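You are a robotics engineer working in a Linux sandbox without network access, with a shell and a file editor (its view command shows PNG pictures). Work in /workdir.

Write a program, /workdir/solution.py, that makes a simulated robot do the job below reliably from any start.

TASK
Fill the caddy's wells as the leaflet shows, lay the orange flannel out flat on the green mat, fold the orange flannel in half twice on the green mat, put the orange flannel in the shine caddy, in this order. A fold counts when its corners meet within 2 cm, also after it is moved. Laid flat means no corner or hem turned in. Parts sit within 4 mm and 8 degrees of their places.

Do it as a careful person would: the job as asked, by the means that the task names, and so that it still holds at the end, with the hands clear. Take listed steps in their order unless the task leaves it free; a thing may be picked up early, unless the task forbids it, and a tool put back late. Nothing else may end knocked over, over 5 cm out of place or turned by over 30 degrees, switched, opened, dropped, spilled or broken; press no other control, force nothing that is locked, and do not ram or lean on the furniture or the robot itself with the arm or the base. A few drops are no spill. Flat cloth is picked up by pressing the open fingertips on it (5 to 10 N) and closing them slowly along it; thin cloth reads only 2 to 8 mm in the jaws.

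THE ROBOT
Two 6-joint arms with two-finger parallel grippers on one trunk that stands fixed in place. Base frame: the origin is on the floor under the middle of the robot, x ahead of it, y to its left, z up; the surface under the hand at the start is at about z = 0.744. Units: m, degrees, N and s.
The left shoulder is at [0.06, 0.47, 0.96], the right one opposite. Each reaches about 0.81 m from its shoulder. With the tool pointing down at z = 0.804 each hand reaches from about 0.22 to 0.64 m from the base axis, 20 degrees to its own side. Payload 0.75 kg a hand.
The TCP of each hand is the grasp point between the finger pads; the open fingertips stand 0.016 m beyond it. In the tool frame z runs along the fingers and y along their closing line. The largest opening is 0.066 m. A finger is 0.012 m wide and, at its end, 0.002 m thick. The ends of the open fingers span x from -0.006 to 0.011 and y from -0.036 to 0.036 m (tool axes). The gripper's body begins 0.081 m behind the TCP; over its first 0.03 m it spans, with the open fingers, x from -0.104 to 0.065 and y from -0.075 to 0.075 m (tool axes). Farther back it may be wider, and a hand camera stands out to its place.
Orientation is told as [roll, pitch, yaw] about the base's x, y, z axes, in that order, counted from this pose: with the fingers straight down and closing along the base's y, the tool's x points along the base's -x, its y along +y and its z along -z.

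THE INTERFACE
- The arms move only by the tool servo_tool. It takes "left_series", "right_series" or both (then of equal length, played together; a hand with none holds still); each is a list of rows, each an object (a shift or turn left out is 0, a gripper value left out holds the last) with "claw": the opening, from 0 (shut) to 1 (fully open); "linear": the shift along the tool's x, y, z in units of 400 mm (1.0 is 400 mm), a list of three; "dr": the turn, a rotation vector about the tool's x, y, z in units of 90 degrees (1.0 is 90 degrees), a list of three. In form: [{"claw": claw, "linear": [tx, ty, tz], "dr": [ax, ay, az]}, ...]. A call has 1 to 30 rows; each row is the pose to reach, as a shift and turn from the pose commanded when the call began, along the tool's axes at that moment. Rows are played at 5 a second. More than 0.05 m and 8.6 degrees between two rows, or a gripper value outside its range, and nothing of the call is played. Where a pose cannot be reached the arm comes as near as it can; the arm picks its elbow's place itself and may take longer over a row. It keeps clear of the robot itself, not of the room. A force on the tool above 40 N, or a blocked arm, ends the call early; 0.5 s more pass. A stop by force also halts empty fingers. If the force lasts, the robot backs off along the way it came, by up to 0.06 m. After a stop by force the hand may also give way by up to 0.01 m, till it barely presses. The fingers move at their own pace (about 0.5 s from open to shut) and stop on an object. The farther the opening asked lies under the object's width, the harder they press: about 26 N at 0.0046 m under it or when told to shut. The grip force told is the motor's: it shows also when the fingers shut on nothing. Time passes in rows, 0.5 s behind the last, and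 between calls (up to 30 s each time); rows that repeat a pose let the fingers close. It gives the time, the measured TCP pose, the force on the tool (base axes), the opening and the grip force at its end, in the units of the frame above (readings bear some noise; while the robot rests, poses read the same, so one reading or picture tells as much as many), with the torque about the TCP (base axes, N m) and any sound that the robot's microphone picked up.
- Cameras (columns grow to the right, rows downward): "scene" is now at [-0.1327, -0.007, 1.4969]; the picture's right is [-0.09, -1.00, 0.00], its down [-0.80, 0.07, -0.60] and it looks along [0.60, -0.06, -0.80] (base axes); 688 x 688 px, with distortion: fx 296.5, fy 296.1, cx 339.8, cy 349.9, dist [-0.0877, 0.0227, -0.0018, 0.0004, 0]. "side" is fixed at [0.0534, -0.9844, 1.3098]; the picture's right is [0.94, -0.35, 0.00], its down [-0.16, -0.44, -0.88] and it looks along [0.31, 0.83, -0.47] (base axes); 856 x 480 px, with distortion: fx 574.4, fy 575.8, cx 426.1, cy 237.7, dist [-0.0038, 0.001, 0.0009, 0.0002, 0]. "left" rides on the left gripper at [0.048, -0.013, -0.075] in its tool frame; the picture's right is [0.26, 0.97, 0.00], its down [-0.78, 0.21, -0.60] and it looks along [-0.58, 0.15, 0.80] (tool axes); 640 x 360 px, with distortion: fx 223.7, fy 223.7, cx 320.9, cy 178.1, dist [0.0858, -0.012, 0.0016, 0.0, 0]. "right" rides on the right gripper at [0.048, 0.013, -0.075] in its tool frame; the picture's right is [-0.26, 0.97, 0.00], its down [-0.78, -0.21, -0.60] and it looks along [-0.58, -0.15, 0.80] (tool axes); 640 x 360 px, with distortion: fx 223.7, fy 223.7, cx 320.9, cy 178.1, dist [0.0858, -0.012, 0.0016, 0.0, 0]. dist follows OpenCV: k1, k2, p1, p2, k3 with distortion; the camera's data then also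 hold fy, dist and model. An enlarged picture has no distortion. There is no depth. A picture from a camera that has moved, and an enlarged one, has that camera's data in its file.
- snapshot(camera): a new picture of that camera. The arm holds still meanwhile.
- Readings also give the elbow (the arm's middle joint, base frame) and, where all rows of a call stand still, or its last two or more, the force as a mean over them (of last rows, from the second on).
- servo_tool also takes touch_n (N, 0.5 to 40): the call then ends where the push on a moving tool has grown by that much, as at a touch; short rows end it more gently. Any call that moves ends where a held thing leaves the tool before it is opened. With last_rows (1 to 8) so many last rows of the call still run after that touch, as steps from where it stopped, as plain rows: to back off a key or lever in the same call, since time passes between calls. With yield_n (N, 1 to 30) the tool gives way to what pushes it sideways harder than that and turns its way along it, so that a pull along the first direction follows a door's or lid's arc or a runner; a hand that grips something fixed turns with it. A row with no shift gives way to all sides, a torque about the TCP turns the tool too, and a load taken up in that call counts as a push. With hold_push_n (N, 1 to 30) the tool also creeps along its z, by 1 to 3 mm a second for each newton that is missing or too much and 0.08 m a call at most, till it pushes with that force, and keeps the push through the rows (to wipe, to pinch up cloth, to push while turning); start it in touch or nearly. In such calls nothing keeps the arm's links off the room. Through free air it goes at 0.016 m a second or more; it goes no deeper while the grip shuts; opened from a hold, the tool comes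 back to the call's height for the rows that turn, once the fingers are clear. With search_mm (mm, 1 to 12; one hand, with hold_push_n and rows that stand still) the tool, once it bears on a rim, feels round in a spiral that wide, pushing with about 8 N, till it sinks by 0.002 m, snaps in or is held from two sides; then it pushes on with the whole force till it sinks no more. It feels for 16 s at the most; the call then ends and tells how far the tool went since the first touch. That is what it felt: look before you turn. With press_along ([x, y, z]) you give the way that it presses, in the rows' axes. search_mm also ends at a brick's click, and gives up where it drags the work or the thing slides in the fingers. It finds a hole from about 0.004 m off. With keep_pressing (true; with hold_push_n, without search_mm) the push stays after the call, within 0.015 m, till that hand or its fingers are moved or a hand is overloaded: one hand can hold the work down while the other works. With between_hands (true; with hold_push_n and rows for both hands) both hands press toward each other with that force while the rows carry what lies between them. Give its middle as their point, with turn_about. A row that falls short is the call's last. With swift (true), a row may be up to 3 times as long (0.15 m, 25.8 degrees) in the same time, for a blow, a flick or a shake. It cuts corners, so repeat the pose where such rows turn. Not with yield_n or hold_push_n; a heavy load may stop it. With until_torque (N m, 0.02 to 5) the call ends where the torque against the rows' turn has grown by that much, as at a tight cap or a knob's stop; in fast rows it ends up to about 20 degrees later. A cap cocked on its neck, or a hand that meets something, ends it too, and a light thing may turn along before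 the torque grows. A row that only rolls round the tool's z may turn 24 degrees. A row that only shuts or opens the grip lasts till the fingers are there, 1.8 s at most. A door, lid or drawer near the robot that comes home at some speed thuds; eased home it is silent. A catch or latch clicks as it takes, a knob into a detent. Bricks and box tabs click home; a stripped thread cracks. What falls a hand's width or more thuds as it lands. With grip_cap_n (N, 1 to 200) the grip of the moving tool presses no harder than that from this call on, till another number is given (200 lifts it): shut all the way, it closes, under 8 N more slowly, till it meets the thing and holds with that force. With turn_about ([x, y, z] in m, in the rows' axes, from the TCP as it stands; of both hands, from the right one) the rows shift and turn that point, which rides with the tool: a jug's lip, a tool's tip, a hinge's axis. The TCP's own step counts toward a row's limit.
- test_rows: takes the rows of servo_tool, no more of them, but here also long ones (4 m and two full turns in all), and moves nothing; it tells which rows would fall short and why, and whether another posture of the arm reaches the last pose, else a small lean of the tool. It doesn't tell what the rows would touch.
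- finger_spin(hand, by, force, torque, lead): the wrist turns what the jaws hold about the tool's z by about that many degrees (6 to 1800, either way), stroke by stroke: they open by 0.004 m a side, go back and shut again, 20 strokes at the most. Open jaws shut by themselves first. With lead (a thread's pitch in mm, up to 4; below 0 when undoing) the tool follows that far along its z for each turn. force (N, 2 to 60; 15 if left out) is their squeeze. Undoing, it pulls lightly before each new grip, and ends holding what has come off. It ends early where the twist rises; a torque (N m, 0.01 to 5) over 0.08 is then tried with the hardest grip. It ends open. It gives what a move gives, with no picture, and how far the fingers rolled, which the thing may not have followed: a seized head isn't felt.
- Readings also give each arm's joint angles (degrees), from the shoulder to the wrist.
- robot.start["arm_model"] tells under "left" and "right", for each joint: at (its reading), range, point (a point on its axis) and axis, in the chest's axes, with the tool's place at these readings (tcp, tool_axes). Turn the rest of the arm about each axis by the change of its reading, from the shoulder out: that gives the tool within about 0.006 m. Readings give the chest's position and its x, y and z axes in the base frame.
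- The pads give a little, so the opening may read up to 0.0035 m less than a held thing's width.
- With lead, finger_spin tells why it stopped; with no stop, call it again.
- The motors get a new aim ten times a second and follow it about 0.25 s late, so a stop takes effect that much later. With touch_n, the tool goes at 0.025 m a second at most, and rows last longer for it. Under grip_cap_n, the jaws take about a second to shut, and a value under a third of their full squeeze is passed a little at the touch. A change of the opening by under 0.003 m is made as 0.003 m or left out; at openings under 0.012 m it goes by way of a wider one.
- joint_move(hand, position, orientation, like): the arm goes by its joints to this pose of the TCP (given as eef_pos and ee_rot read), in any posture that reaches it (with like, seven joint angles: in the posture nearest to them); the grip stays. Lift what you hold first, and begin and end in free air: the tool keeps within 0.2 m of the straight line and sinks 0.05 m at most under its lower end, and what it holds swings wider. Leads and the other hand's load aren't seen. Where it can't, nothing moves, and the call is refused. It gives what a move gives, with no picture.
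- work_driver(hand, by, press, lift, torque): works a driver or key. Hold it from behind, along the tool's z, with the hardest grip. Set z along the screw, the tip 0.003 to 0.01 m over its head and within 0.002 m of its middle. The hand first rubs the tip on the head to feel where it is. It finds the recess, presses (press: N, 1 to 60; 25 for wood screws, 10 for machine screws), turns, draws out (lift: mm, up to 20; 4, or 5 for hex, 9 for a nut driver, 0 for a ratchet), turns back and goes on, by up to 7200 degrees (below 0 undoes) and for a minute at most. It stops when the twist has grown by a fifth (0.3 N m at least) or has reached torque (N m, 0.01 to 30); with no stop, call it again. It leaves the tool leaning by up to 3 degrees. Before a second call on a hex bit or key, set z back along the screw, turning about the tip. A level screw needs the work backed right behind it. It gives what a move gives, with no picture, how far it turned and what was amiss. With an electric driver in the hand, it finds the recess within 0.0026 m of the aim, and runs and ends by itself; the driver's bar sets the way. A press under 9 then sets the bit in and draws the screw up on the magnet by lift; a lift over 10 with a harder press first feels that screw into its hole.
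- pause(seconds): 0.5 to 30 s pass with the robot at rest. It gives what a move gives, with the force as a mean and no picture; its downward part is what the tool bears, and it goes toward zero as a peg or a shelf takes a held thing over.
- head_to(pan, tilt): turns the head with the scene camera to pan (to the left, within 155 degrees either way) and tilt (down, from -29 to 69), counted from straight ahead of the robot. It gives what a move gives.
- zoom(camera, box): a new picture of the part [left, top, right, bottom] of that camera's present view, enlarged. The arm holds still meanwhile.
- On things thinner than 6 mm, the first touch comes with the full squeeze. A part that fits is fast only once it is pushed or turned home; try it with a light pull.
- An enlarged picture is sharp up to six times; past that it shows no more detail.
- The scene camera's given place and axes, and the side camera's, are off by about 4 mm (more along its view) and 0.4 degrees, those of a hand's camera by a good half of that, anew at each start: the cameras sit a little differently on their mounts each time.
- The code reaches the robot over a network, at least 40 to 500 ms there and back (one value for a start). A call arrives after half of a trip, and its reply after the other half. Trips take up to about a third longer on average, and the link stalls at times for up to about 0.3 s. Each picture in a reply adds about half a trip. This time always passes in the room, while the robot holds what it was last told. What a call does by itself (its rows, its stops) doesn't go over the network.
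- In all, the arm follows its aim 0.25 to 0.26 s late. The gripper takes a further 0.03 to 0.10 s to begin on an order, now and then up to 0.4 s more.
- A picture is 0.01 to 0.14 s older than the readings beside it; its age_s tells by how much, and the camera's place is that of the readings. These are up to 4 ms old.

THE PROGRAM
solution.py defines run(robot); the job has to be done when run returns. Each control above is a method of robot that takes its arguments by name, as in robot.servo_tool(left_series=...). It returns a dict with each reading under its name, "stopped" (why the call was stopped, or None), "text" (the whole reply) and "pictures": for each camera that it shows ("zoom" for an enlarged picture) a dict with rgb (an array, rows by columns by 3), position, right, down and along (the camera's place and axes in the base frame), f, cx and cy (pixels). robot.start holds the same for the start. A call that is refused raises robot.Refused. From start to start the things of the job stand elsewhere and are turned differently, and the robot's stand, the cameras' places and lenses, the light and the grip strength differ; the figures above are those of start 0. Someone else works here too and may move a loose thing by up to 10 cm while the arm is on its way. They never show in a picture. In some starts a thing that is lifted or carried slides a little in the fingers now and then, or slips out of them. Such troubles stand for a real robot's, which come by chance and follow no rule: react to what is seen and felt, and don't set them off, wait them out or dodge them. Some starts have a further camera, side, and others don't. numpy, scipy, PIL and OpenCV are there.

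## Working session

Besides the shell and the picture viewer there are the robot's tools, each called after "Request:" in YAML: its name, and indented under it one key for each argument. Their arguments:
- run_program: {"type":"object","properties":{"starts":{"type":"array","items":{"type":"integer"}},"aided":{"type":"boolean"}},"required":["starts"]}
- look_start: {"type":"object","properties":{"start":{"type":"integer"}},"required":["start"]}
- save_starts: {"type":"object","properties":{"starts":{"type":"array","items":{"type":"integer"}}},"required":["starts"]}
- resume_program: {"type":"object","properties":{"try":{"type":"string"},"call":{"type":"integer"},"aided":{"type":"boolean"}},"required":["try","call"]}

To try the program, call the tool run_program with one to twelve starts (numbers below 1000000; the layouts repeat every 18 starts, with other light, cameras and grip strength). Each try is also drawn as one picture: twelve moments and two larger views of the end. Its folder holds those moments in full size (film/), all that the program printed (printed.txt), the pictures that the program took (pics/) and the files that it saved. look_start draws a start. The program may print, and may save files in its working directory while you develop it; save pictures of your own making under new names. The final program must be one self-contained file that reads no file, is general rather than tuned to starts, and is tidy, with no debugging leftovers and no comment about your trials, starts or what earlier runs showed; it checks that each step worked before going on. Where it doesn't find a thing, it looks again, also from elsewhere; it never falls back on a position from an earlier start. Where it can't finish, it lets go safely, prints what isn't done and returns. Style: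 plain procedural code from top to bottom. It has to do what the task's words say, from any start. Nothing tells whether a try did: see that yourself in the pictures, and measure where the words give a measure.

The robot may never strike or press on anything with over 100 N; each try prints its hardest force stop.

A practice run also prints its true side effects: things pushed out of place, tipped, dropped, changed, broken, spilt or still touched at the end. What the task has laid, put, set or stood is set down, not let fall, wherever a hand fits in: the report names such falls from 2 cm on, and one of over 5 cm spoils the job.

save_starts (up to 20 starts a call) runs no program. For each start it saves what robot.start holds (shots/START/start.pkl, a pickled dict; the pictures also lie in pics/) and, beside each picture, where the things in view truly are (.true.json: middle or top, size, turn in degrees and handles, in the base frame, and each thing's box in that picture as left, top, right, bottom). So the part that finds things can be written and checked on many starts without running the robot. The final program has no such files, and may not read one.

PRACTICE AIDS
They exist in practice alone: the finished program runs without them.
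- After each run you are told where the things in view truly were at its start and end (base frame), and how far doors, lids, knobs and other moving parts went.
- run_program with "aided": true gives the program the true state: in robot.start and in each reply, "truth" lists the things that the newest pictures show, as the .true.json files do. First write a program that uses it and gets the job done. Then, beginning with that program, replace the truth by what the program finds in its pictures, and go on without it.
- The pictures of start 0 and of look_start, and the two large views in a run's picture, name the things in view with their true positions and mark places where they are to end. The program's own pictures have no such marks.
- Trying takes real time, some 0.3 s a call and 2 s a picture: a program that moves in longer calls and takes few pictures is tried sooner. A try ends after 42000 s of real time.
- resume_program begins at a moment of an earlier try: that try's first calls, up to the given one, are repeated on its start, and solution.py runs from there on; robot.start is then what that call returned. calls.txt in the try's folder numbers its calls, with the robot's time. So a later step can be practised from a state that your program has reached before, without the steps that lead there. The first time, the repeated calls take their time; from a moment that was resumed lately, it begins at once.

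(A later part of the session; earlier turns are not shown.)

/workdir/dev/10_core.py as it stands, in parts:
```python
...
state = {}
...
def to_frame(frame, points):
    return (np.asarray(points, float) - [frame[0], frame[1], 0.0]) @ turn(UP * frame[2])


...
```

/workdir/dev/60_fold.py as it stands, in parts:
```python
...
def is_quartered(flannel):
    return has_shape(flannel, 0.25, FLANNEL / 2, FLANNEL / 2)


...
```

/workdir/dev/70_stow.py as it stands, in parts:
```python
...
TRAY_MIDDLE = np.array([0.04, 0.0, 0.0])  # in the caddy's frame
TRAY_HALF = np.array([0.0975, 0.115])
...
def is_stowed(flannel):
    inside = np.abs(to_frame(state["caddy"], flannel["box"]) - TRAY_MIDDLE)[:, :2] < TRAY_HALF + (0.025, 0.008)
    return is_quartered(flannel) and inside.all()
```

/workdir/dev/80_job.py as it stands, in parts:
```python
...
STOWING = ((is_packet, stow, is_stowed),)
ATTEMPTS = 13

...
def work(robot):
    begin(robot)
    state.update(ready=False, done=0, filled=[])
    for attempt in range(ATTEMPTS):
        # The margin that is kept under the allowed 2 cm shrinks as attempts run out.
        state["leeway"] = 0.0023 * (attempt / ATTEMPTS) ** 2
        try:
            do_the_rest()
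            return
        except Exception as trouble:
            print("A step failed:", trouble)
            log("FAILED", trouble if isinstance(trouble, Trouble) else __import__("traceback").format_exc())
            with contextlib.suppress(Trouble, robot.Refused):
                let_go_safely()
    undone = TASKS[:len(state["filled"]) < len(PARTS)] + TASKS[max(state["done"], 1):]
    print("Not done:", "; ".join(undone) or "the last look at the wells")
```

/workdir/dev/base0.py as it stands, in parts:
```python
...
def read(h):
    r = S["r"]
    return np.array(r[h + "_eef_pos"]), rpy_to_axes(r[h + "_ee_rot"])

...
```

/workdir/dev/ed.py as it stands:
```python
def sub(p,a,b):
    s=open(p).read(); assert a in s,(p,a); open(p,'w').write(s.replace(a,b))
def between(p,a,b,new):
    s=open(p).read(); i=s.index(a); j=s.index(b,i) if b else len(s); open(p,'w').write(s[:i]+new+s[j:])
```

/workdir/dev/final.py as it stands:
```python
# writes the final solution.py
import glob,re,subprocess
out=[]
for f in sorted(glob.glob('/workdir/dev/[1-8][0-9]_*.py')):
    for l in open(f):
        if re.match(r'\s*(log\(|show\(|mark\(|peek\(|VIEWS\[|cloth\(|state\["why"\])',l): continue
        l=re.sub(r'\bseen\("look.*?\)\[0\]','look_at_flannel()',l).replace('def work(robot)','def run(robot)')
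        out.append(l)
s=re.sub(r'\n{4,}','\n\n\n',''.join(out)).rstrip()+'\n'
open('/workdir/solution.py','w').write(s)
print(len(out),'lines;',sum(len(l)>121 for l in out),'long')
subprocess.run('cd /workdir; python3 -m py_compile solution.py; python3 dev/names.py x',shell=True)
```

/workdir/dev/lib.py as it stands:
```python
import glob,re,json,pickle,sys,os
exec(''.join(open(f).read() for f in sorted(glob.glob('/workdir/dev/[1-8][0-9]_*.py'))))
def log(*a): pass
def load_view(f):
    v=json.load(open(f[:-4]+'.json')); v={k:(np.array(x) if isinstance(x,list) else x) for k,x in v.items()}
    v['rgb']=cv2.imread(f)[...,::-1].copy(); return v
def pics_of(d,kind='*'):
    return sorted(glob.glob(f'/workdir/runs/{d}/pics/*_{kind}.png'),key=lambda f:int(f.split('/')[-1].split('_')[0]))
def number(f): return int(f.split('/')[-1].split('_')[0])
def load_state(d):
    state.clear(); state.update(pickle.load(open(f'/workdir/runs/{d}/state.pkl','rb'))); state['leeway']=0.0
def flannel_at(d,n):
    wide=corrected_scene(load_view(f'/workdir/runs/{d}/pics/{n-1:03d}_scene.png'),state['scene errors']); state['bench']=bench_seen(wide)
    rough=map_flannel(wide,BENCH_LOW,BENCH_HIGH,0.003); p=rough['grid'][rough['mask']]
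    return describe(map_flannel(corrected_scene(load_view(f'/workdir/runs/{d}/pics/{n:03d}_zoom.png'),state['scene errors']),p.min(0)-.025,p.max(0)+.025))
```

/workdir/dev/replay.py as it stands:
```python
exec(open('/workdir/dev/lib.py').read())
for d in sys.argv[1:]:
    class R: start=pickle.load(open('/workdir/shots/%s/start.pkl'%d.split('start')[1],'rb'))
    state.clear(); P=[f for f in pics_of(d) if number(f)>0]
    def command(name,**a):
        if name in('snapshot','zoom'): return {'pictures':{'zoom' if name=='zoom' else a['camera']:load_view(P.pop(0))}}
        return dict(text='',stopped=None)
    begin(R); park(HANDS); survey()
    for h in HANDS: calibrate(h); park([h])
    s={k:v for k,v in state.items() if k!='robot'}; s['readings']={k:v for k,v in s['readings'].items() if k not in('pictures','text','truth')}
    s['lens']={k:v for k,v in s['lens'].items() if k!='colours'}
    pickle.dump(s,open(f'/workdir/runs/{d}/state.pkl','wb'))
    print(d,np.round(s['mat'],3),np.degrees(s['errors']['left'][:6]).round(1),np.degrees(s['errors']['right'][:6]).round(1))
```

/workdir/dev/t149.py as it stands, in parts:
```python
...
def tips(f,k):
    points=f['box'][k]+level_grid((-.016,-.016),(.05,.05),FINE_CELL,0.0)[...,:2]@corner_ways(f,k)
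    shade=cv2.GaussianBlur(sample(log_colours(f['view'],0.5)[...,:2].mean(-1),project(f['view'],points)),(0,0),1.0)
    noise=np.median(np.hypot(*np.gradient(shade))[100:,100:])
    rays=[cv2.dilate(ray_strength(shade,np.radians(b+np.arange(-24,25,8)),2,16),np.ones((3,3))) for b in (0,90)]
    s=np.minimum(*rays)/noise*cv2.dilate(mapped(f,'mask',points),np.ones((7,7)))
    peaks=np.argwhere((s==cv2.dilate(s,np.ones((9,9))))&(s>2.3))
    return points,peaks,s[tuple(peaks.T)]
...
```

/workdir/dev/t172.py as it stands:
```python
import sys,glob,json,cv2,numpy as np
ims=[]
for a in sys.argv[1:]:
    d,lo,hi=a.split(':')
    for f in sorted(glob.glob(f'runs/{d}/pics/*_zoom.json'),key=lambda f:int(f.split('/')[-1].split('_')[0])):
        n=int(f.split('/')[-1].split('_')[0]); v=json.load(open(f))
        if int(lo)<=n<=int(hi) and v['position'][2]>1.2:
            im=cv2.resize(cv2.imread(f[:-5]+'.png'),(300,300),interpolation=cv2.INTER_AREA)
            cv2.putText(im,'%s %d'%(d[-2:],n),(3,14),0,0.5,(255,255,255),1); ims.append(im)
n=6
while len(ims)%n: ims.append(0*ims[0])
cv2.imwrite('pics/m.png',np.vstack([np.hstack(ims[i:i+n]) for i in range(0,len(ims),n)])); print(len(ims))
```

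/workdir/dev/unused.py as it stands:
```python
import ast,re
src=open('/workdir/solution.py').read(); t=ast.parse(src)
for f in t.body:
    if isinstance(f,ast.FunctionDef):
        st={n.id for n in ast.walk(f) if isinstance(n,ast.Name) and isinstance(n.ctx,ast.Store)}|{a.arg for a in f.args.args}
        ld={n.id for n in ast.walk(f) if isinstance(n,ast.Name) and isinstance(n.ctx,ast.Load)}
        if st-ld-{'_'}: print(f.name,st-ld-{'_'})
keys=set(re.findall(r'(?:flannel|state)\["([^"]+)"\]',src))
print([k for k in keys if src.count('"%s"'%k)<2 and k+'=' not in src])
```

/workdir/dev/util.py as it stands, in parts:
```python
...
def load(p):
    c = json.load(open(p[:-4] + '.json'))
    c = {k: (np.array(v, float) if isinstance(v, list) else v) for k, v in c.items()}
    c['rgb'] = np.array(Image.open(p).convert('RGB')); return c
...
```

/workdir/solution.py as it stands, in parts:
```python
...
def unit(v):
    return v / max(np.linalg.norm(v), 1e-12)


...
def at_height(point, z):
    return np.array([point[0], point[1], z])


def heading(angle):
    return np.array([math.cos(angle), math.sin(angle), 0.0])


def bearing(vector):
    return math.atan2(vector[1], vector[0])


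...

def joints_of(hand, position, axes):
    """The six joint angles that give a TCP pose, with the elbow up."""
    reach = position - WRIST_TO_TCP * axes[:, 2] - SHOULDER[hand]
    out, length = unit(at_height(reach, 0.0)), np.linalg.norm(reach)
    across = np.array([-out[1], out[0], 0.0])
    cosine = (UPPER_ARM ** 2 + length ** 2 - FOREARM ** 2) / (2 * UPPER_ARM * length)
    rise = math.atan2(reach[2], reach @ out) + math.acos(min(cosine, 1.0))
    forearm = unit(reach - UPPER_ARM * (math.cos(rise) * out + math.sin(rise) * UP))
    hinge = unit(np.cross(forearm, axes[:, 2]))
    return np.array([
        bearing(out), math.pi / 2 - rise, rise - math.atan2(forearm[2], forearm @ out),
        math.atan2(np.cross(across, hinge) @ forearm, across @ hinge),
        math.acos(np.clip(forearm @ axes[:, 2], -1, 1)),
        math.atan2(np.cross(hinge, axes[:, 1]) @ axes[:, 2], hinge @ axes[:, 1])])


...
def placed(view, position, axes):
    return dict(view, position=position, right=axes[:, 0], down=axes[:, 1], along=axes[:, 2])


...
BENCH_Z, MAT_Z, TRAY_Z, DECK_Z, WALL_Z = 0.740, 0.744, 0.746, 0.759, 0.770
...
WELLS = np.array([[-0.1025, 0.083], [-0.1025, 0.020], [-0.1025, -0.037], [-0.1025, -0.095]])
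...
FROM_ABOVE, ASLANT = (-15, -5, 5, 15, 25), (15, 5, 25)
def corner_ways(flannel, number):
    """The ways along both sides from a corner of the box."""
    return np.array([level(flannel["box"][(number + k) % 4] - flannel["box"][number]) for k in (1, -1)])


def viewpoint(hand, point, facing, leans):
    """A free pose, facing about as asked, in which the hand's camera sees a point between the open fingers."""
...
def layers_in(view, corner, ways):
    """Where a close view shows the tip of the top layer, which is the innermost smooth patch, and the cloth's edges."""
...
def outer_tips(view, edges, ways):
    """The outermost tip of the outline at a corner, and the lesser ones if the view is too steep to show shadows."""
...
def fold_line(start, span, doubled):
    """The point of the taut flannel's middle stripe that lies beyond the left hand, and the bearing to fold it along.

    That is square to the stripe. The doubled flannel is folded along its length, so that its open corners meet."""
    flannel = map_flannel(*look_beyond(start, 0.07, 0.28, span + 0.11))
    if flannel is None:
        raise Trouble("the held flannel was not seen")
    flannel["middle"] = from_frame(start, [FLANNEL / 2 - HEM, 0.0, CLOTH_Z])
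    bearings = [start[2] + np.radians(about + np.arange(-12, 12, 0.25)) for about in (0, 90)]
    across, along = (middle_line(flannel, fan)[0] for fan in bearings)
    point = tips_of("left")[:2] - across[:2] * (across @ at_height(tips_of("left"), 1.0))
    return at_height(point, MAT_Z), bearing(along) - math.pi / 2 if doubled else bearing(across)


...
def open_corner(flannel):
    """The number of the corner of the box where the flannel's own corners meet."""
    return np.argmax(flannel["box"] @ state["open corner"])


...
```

```bash
cd /workdir && python3 dev/replay.py 126_start76 126_start79 126_start81 && cat > dev/t173.py <<'E'
exec(open('/workdir/dev/lib.py').read())
for d,ns in (('126_start76',(3212,3882)),('126_start81',())):
    load_state(d)
    ns=[number(f) for f in pics_of(d,'zoom') if os.path.exists(f'/workdir/runs/{d}/pics/{number(f)-1:03d}_scene.png') and 2345<number(f)<2400] if not ns else ns
    for n in ns:
        try: f=flannel_at(d,n)
        except Exception as e: print(n,e); continue
        print(d,n,'quartered',is_quartered(f),'stowed',is_stowed(f),'sides',(1000*f['sides']).round(),'gaps',(1000*f['gaps']).round(),'box',(1000*(to_frame(state['caddy'],f['box'])-TRAY_MIDDLE))[:,:2].round().tolist())
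E
python3 dev/t173.py; python3 dev/t172.py 126_start81:2345:2420 126_start81:2700:2760
```

```text
126_start76 [ 0.496 -0.137 -0.004] [-1.5 -0.3 -0.1  3.3 -2.5  1.7] [ 0.  -0.3  0.3 -0.7 -0.7  0.8]
126_start79 [ 0.446 -0.127  0.005] [-0.8 -0.2 -0.2  3.1  1.3 -2.8] [ 1.4 -0.1  0.3 -3.5 -1.8  0.8]
126_start81 [0.448 0.072 0.002] [-0.2 -0.2 -0.2  1.1 -0.1  1.8] [ 0.5 -0.3 -0.1 -0.8 -2.8 -4.1]
126_start76 3212 quartered True stowed False sides [151. 143. 135. 116.] gaps [6. 4. 0. 5.] box [[55.0, 85.0], [-66.0, 10.0], [22.0, -92.0], [128.0, -46.0]]
126_start76 3882 quartered True stowed False sides [136. 152. 140. 137.] gaps [ 2. 14. 13.  5.] box [[135.0, -19.0], [24.0, 85.0], [-85.0, -2.0], [20.0, -90.0]]
126_start81 2350 quartered True stowed False sides [138. 140. 138. 144.] gaps [0. 6. 2. 2.] box [[12.0, 313.0], [-128.0, 311.0], [-123.0, 173.0], [20.0, 175.0]]
2352 'NoneType' object is not subscriptable
126_start81 2370 quartered False stowed False sides [171. 140.  88. 132.] gaps [ 9.  2.  4. 21.] box [[18.0, 85.0], [-76.0, -18.0], [-11.0, -78.0], [118.0, -53.0]]
126_start81 2372 quartered False stowed False sides [173. 140.  87. 132.] gaps [10.  2.  4. 21.] box [[17.0, 87.0], [-76.0, -18.0], [-12.0, -77.0], [118.0, -53.0]]
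126_start81 2389 quartered False stowed False sides [414. 197. 107. 188.] gaps [84.  1.  2. 93.] box [[-37.0, 478.0], [-166.0, 330.0], [-157.0, 223.0], [-57.0, 65.0]]
12
```

View /workdir/pics/m.png

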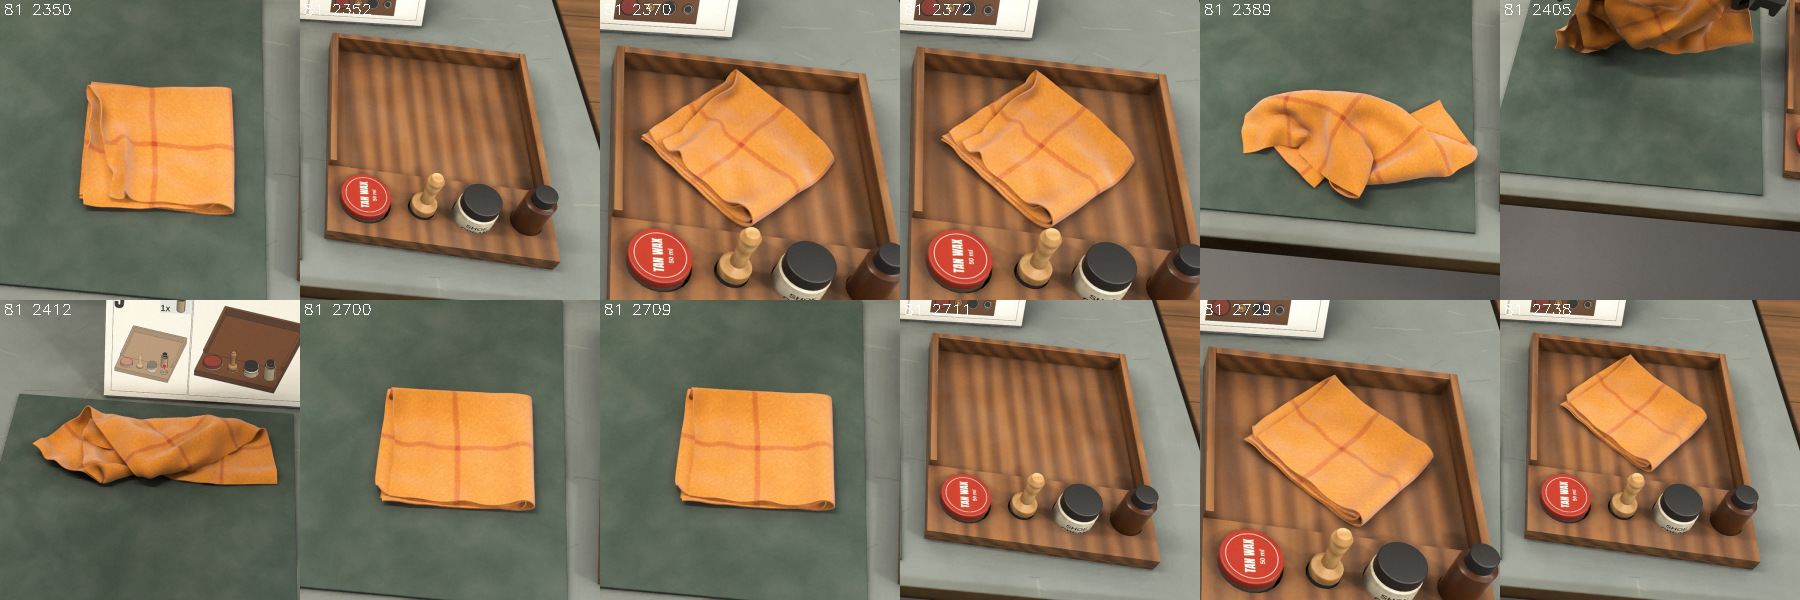

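Request:
save_starts:
  starts: [72,73,74,75,77,78,80,82,83]

```text
shots/72: start.pkl, pics/000_scene.true.json, pics/000_right.true.json, pics/000_left.true.json, pics/000_side.true.json
shots/73: start.pkl, pics/000_scene.true.json, pics/000_right.true.json, pics/000_left.true.json, pics/000_side.true.json
shots/74: start.pkl, pics/000_scene.true.json, pics/000_right.true.json, pics/000_left.true.json, pics/000_side.true.json
shots/75: start.pkl, pics/000_scene.true.json, pics/000_right.true.json, pics/000_left.true.json, pics/000_side.true.json
shots/77: start.pkl, pics/000_scene.true.json, pics/000_right.true.json, pics/000_left.true.json, pics/000_side.true.json
shots/78: start.pkl, pics/000_scene.true.json, pics/000_right.true.json, pics/000_left.true.json, pics/000_side.true.json
shots/80: start.pkl, pics/000_scene.true.json, pics/000_right.true.json, pics/000_left.true.json, pics/000_side.true.json
shots/82: start.pkl, pics/000_scene.true.json, pics/000_right.true.json, pics/000_left.true.json, pics/000_side.true.json
shots/83: start.pkl, pics/000_scene.true.json, pics/000_right.true.json, pics/000_left.true.json, pics/000_side.true.json
```

```bash
cd /workdir && grep -n "def hand_view" -A14 solution.py | head -30; python3 dev/replay.py 126_start72 126_start73 126_start74 126_start75 126_start77 126_start78 126_start80 126_start82 126_start83 >/dev/null; cat > dev/t174.py <<'E'
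exec(open('/workdir/dev/lib.py').read())
true={72:17.3,73:15.3,74:16.3,75:14.9,77:18.5,78:6.2,79:17.0,80:18.4,81:16.5,82:16.6,83:16.3}
ims=[]
for s,t in true.items():
    d='126_start%d'%s; load_state(d)
    Z=pics_of(d,'zoom'); close=[f for f in Z[-12:] if json.load(open(f[:-4]+'.json'))['position'][2]<1][-2:]
    n=max(number(f) for f in Z if number(f)<number(close[0])); f=flannel_at(d,n); state['open corner']=heading(math.pi/2); k=open_corner(f)
    corner,ways=at_height(f['box'][k],MAT_Z+.009),corner_ways(f,k); out=[]
    for g in close:
        v=load_view(g); mount=state['mount']['right']
        # put the view where the corner is seen between the fingers
        facing=bearing(ways.sum(0))+.55
        pose=viewpoint('right',corner+.008*ways.sum(0),facing,ASLANT if g==close[0] else FROM_ABOVE)
        v=placed(v,pose[0]+pose[1]@mount[0],pose[1]@mount[1])
        top,edges=layers_in(v,corner,ways); tips=np.r_[[top],outer_tips(v,edges,ways)]
        out.append(1000*np.linalg.norm(np.cross(tips[:,None]-tips,unit(corner-v['position'])),axis=2).max())
    b=1000*(to_frame(state['caddy'],f['box'])-TRAY_MIDDLE)
    print(s,'true',t,'measured',np.round(out,1),'x %.0f..%.0f y %.0f..%.0f'%(b[:,0].min(),b[:,0].max(),b[:,1].min(),b[:,1].max()))
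    im=cv2.resize(cv2.imread([z for z in Z if number(z)>number(close[1])][0]),(330,330),interpolation=cv2.INTER_AREA); cv2.putText(im,str(s),(3,16),0,.6,(255,255,255),2); ims.append(im)
ims.append(0*ims[0]); cv2.imwrite('pics/m.png',np.vstack([np.hstack(ims[:6]),np.hstack(ims[6:])]))
E
python3 dev/t174.py
```

```text
435:def hand_view(hand, box=None):
436-    """A picture from a hand's camera, or an enlarged part of it."""
437-    if box is None:
438-        view = command("snapshot", camera=hand)["pictures"][hand]
439-    else:
440-        view = command("zoom", camera=hand, box=[float(v) for v in box])["pictures"]["zoom"]
441-    mount, mount_axes = state["mount"][hand]
442-    axes = Rotation.from_matrix(camera_axes(view) @ mount_axes.T).as_matrix()
443-    view = dict(view, hand=hand, opening=opening(hand), joints=joints_of(hand, view["position"] - axes @ mount, axes))
444-    return corrected_hand(view, state["errors"][hand])
445-
446-
447-def begin(robot):
448-    state.update(robot=robot, readings=robot.start, lens=robot.start["pictures"]["scene"], goal={}, going={}, aim={},
449-                 mount={}, errors={hand: np.zeros(30) for hand in HANDS}, trim={hand: np.zeros(6) for hand in HANDS})
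72 true 17.3 measured [15.4 10.3] x -73..99 y -116..84
73 true 15.3 measured [14.2 14.4] x -95..100 y -105..93
74 true 16.3 measured [15.  16.4] x -89..97 y -100..93
75 true 14.9 measured [12.3  9.4] x -90..106 y -103..84
77 true 18.5 measured [15.9 14.6] x -93..109 y -105..91
78 true 6.2 measured [6.9 7.5] x -96..99 y -106..90
79 true 17.0 measured [8.8 8.8] x -81..108 y -110..80
80 true 18.4 measured [16.7 16.9] x -83..116 y -106..92
81 true 16.5 measured [16.5 14.1] x -82..107 y -119..70
82 true 16.6 measured [ 8.8 16.4] x -86..97 y -113..82
83 true 16.3 measured [10.2  9.6] x -87..114 y -91..107
```

View /workdir/pics/m.png

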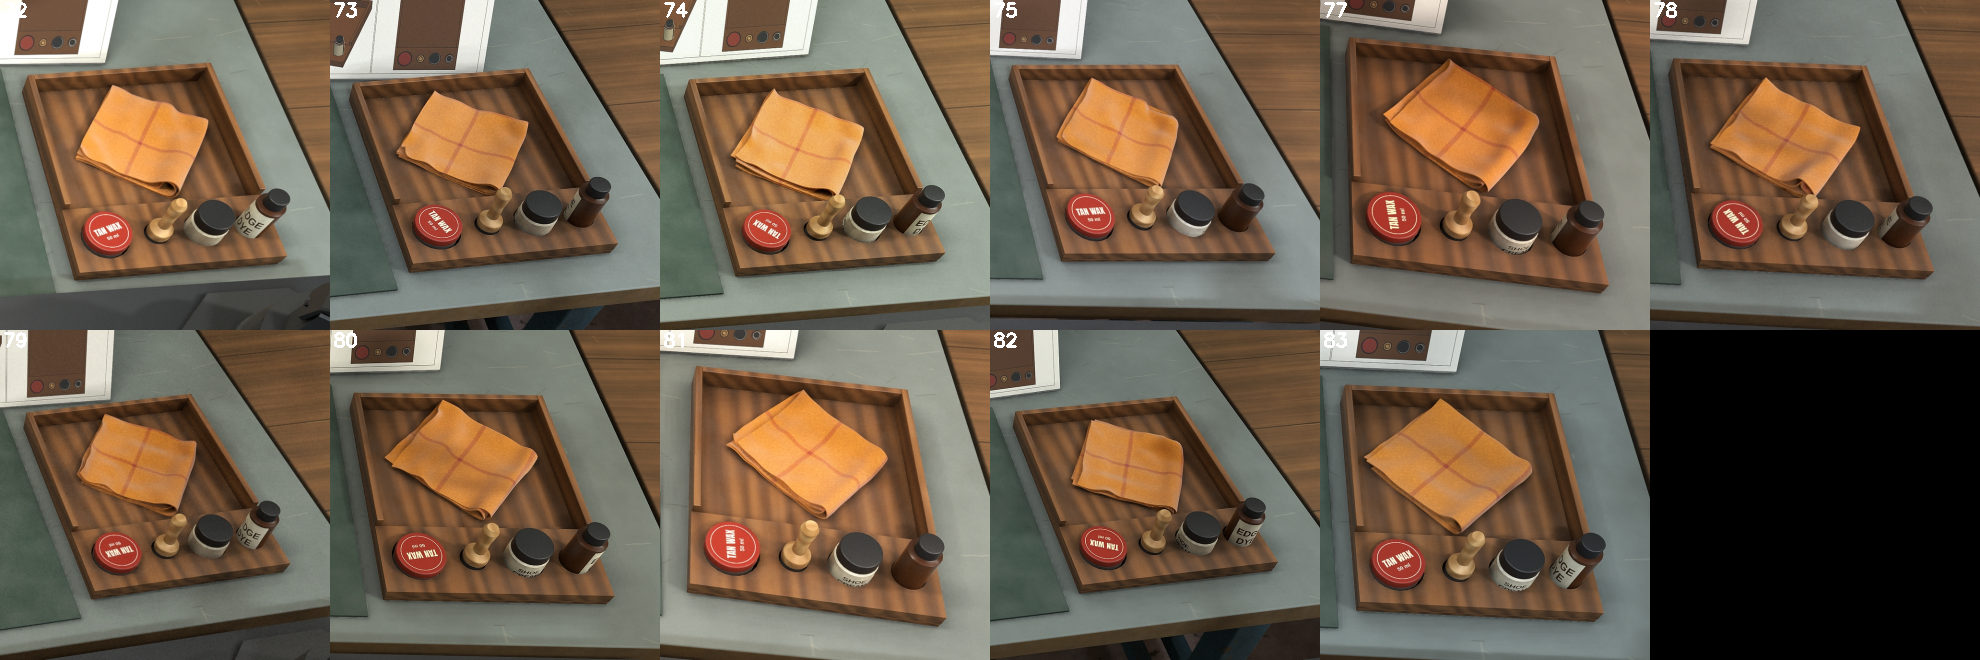

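```bash
cd /workdir && cat > dev/ed_tmp.py <<'E'
exec(open('dev/ed.py').read())
sub('dev/70_stow.py','''    inside = np.abs(to_frame(state["caddy"], flannel["box"]) - TRAY_MIDDLE)[:, :2] < TRAY_HALF + (0.025, 0.008)
    return is_quartered(flannel) and inside.all()''','''    """Corners that lean on the far or the right wall look farther off than they are."""
    corners = to_frame(state["caddy"], flannel["box"]) - TRAY_MIDDLE - (0.008, -0.005, 0.0)
    return is_quartered(flannel) and np.all(np.abs(corners[:, :2]) < TRAY_HALF + (0.033, 0.013))''')
sub('dev/80_job.py','ATTEMPTS = 13','ATTEMPTS = 18')
sub('dev/80_job.py','0.0023 * (attempt','0.0022 * (attempt')
E
python3 dev/ed_tmp.py && python3 dev/final.py && python3 dev/unused.py && diff dev/final_126.py solution.py; python3 dev/t173.py | cut -c1-60; cat > dev/t175.py <<'E'
exec(open('/workdir/dev/lib.py').read())
for s in (72,73,74,75,77,78,79,80,81,82,83):
    d='126_start%d'%s; load_state(d)
    Z=pics_of(d,'zoom'); close=[f for f in Z[-16:] if json.load(open(f[:-4]+'.json'))['position'][2]<1][-4:]
    print(s,[bool(is_stowed(flannel_at(d,max(number(f) for f in Z if number(f)<number(c))))) for c in close[::2]],end='; ')
E
python3 dev/t175.py; grep -nE "open\(|pickle|truth|imwrite|imread" solution.py | grep -v "opened(" ; grep -n "print(" solution.py
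```

```text
UNDEFINED []
unused ['run']
2777 lines; 0 long
[]
2682,2683c2682,2684
<     inside = np.abs(to_frame(state["caddy"], flannel["box"]) - TRAY_MIDDLE)[:, :2] < TRAY_HALF + (0.025, 0.008)
<     return is_quartered(flannel) and inside.all()
---
>     """Corners that lean on the far or the right wall look farther off than they are."""
>     corners = to_frame(state["caddy"], flannel["box"]) - TRAY_MIDDLE - (0.008, -0.005, 0.0)
>     return is_quartered(flannel) and np.all(np.abs(corners[:, :2]) < TRAY_HALF + (0.033, 0.013))
2696c2697
< ATTEMPTS = 13
---
> ATTEMPTS = 18
2766c2767
<         state["leeway"] = 0.0023 * (attempt / ATTEMPTS) ** 2
---
>         state["leeway"] = 0.0022 * (attempt / ATTEMPTS) ** 2
126_start76 3212 quartered True stowed True sides [151. 143.
126_start76 3882 quartered True stowed True sides [136. 152.
126_start81 2350 quartered True stowed False sides [138. 140
2352 'NoneType' object is not subscriptable
126_start81 2370 quartered False stowed False sides [171. 14
126_start81 2372 quartered False stowed False sides [173. 14
126_start81 2389 quartered False stowed False sides [414. 19
72 [False, True]; 73 [False, True]; 74 [False, True]; 75 [False, True]; 77 [False, True]; 78 [False, True]; 79 [False, True]; 80 [False, True]; 81 [False, True]; 82 [False, True]; 83 [False, True]; 2089:def is_open(flannel):
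2097:    return (is_open(flannel) and flannel["area"] > 0.98 * FLANNEL ** 2
2248:    while is_open(flannel) and len(stroked) < 10:
2772:            print("A step failed:", trouble)
2776:    print("Not done:", "; ".join(undone) or "the last look at the wells")
```

Request:
run_program:
  starts: [84]

```text
start 84: the program ran to its end; ended at 3506 s after 1697 calls; force stops 0; side effects: none; picture: runs/129_start84/film.png
truly, at the start (base frame, m): wax tin middle [0.24, 0.217, 0.753], turned 143.0 degrees; dauber middle [0.265, 0.424, 0.779], turned 169.0 degrees; cream jar middle [0.317, 0.267, 0.764], turned -90.0 degrees; edge dye bottle middle [0.333, 0.174, 0.777], turned -100.0 degrees; orange flannel middle [0.496, 0.279, 0.756], its own corners [[0.525, 0.268, 0.741], [0.498, 0.177, 0.741], [0.547, 0.194, 0.744], [0.43, 0.31, 0.741]], 29% lying open; green mat top [0.395, -0.085, 0.744], turned -90.0 degrees; caddy top [0.425, -0.41, 0.746], turned -90.0 degrees; steel shank middle [0.33, 0.523, 0.76], turned 0.0 degrees; heel dowel middle [0.423, 0.525, 0.769], turned 0.0 degrees; leaflet middle [0.684, -0.172, 0.873], turned -89.0 degrees; shine caddy middle [0.385, -0.41, 0.756], turned -90.0 degrees; rubber top piece middle [0.294, 0.585, 0.762], turned 0.0 degrees; cork filler middle [0.397, 0.586, 0.76], turned 0.0 degrees; toe plate middle [0.491, 0.585, 0.761], turned 0.0 degrees
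truly, at the end (base frame, m): wax tin middle [0.284, -0.327, 0.759], turned 9.0 degrees; dauber middle [0.283, -0.39, 0.785], turned 125.0 degrees; cream jar middle [0.283, -0.448, 0.77], turned 112.0 degrees; edge dye bottle middle [0.285, -0.506, 0.783], turned 117.0 degrees; orange flannel middle [0.432, -0.407, 0.751], its own corners [[0.429, -0.313, 0.76], [0.43, -0.318, 0.751], [0.441, -0.32, 0.749], [0.434, -0.314, 0.762]], 27% lying open; green mat top [0.395, -0.085, 0.744], turned -90.0 degrees; caddy top [0.427, -0.41, 0.746], turned -90.0 degrees; rubber top piece middle [0.294, 0.585, 0.762], turned 0.0 degrees; dark heel lift middle [0.294, 0.673, 0.761], turned 0.0 degrees; steel shank middle [0.33, 0.523, 0.76], turned 0.0 degrees; dark heel lift middle [0.394, 0.673, 0.761], turned 0.0 degrees; cork filler middle [0.397, 0.586, 0.76], turned 0.0 degrees; parts board middle [0.395, 0.665, 0.756], turned -90.0 degrees; heel dowel middle [0.423, 0.525, 0.769], turned 0.0 degrees; leather sole middle [0.395, 0.773, 0.768], turned 0.0 degrees; toe plate middle [0.491, 0.585, 0.761], turned 0.0 degrees
A step failed: the flannel's corners show 19 mm apart
A step failed: the flannel did not lie as it should after crimp_packet
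A step failed: the flannel did not lie as it should after crimp_packet
```

```bash
cd /workdir && python3 -c "
import numpy as np
c=np.array([[0.429,-0.313,0.76],[0.43,-0.318,0.751],[0.441,-0.32,0.749],[0.434,-0.314,0.762]]);print(1000*np.linalg.norm(c[:,None]-c,axis=2).max())"; cmp solution.py runs/129_start84/solution.py && echo same; cp solution.py dev/final_129.py; grep -niE "\bstarts?\b.*[0-9]{2}.*#|trial|earlier run|debug|todo" solution.py | head
```

```text
17.720045146669364
same
```

View /workdir/runs/129_start84/film.png

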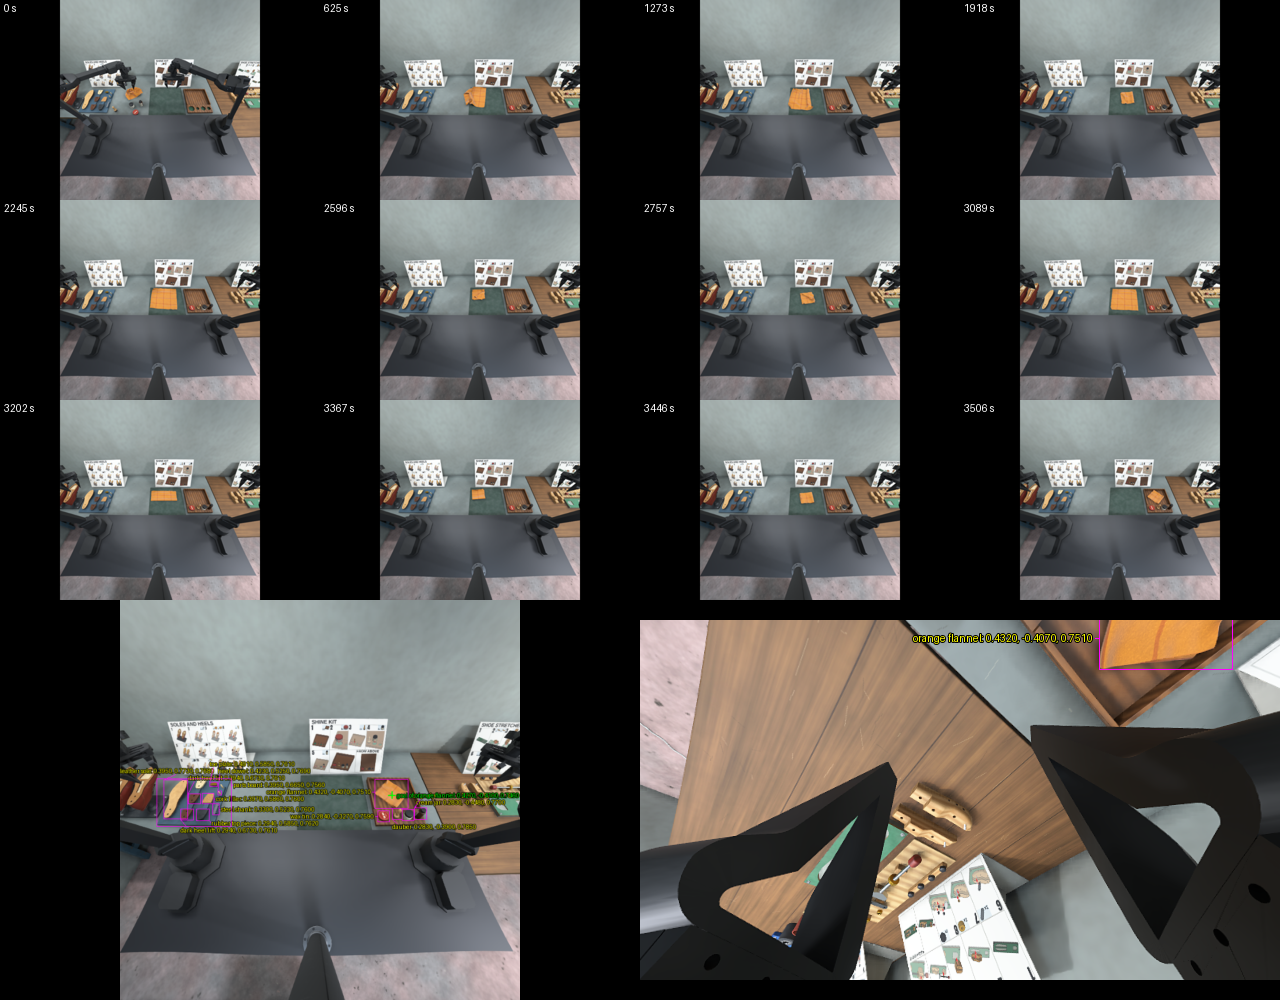

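```bash
cd /workdir && grep -nE "^WELL" solution.py; python3 - <<'E'
exec(open('/workdir/solution.py').read())
d={72:([.429,-.463,-89],[[.285,-.382],[.285,-.446],[.286,-.502],[.287,-.561]]),73:([.525,-.46,-90],[[.383,-.376],[.381,-.44],[.381,-.498],[.381,-.554]]),
74:([.475,-.46,-90],[[.333,-.376],[.331,-.441],[.333,-.496],[.332,-.554]]),75:([.478,-.413,-89],[[.334,-.333],[.335,-.397],[.334,-.453],[.336,-.51]]),
76:([.525,-.46,-90],[[.381,-.377],[.382,-.439],[.382,-.496],[.381,-.554]]),77:([.473,-.258,-90],[[.33,-.173],[.33,-.239],[.332,-.295],[.33,-.353]]),
78:([.475,-.36,-90],[[.332,-.278],[.331,-.34],[.333,-.398],[.332,-.455]]),79:([.476,-.461,-90],[[.332,-.378],[.332,-.442],[.332,-.497],[.331,-.555]]),
80:([.475,-.36,-90],[[.33,-.277],[.332,-.341],[.332,-.397],[.332,-.455]]),81:([.474,-.276,-93.3],[[.337,-.184],[.333,-.248],[.33,-.305],[.326,-.362]]),
82:([.525,-.46,-90],[[.383,-.376],[.381,-.44],[.381,-.498],[.381,-.556]]),83:([.475,-.31,-90],[[.332,-.226],[.331,-.291],[.331,-.348],[.333,-.406]]),
84:([.427,-.41,-90],[[.284,-.327],[.283,-.39],[.283,-.448],[.285,-.506]])}
rel={k:to_frame([c[0],c[1],math.radians(c[2]+90)],np.c_[p,np.zeros(4)])[:,:2]+(.04,0) for k,(c,p) in d.items()}
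W=np.array(WELLS)[:,:2] if 'WELLS' in globals() else np.mean(list(rel.values()),0)
print(np.round(W,4)); print({k:round(1000*np.linalg.norm(r-W,axis=1).max(),1) for k,r in rel.items()})
E
```

```text
465:WELLS = np.array([[-0.1025, 0.083], [-0.1025, 0.020], [-0.1025, -0.037], [-0.1025, -0.095]])
466:WELL_RADII = np.array([0.029, 0.015, 0.023, 0.0175])
[[-0.1025  0.083 ]
 [-0.1025  0.02  ]
 [-0.1025 -0.037 ]
 [-0.1025 -0.095 ]]
{72: np.float64(1.3), 73: np.float64(1.8), 74: np.float64(1.8), 75: np.float64(2.2), 76: np.float64(1.8), 77: np.float64(2.1), 78: np.float64(1.5), 79: np.float64(2.7), 80: np.float64(2.5), 81: np.float64(1.1), 82: np.float64(1.8), 83: np.float64(1.8), 84: np.float64(1.8)}
```

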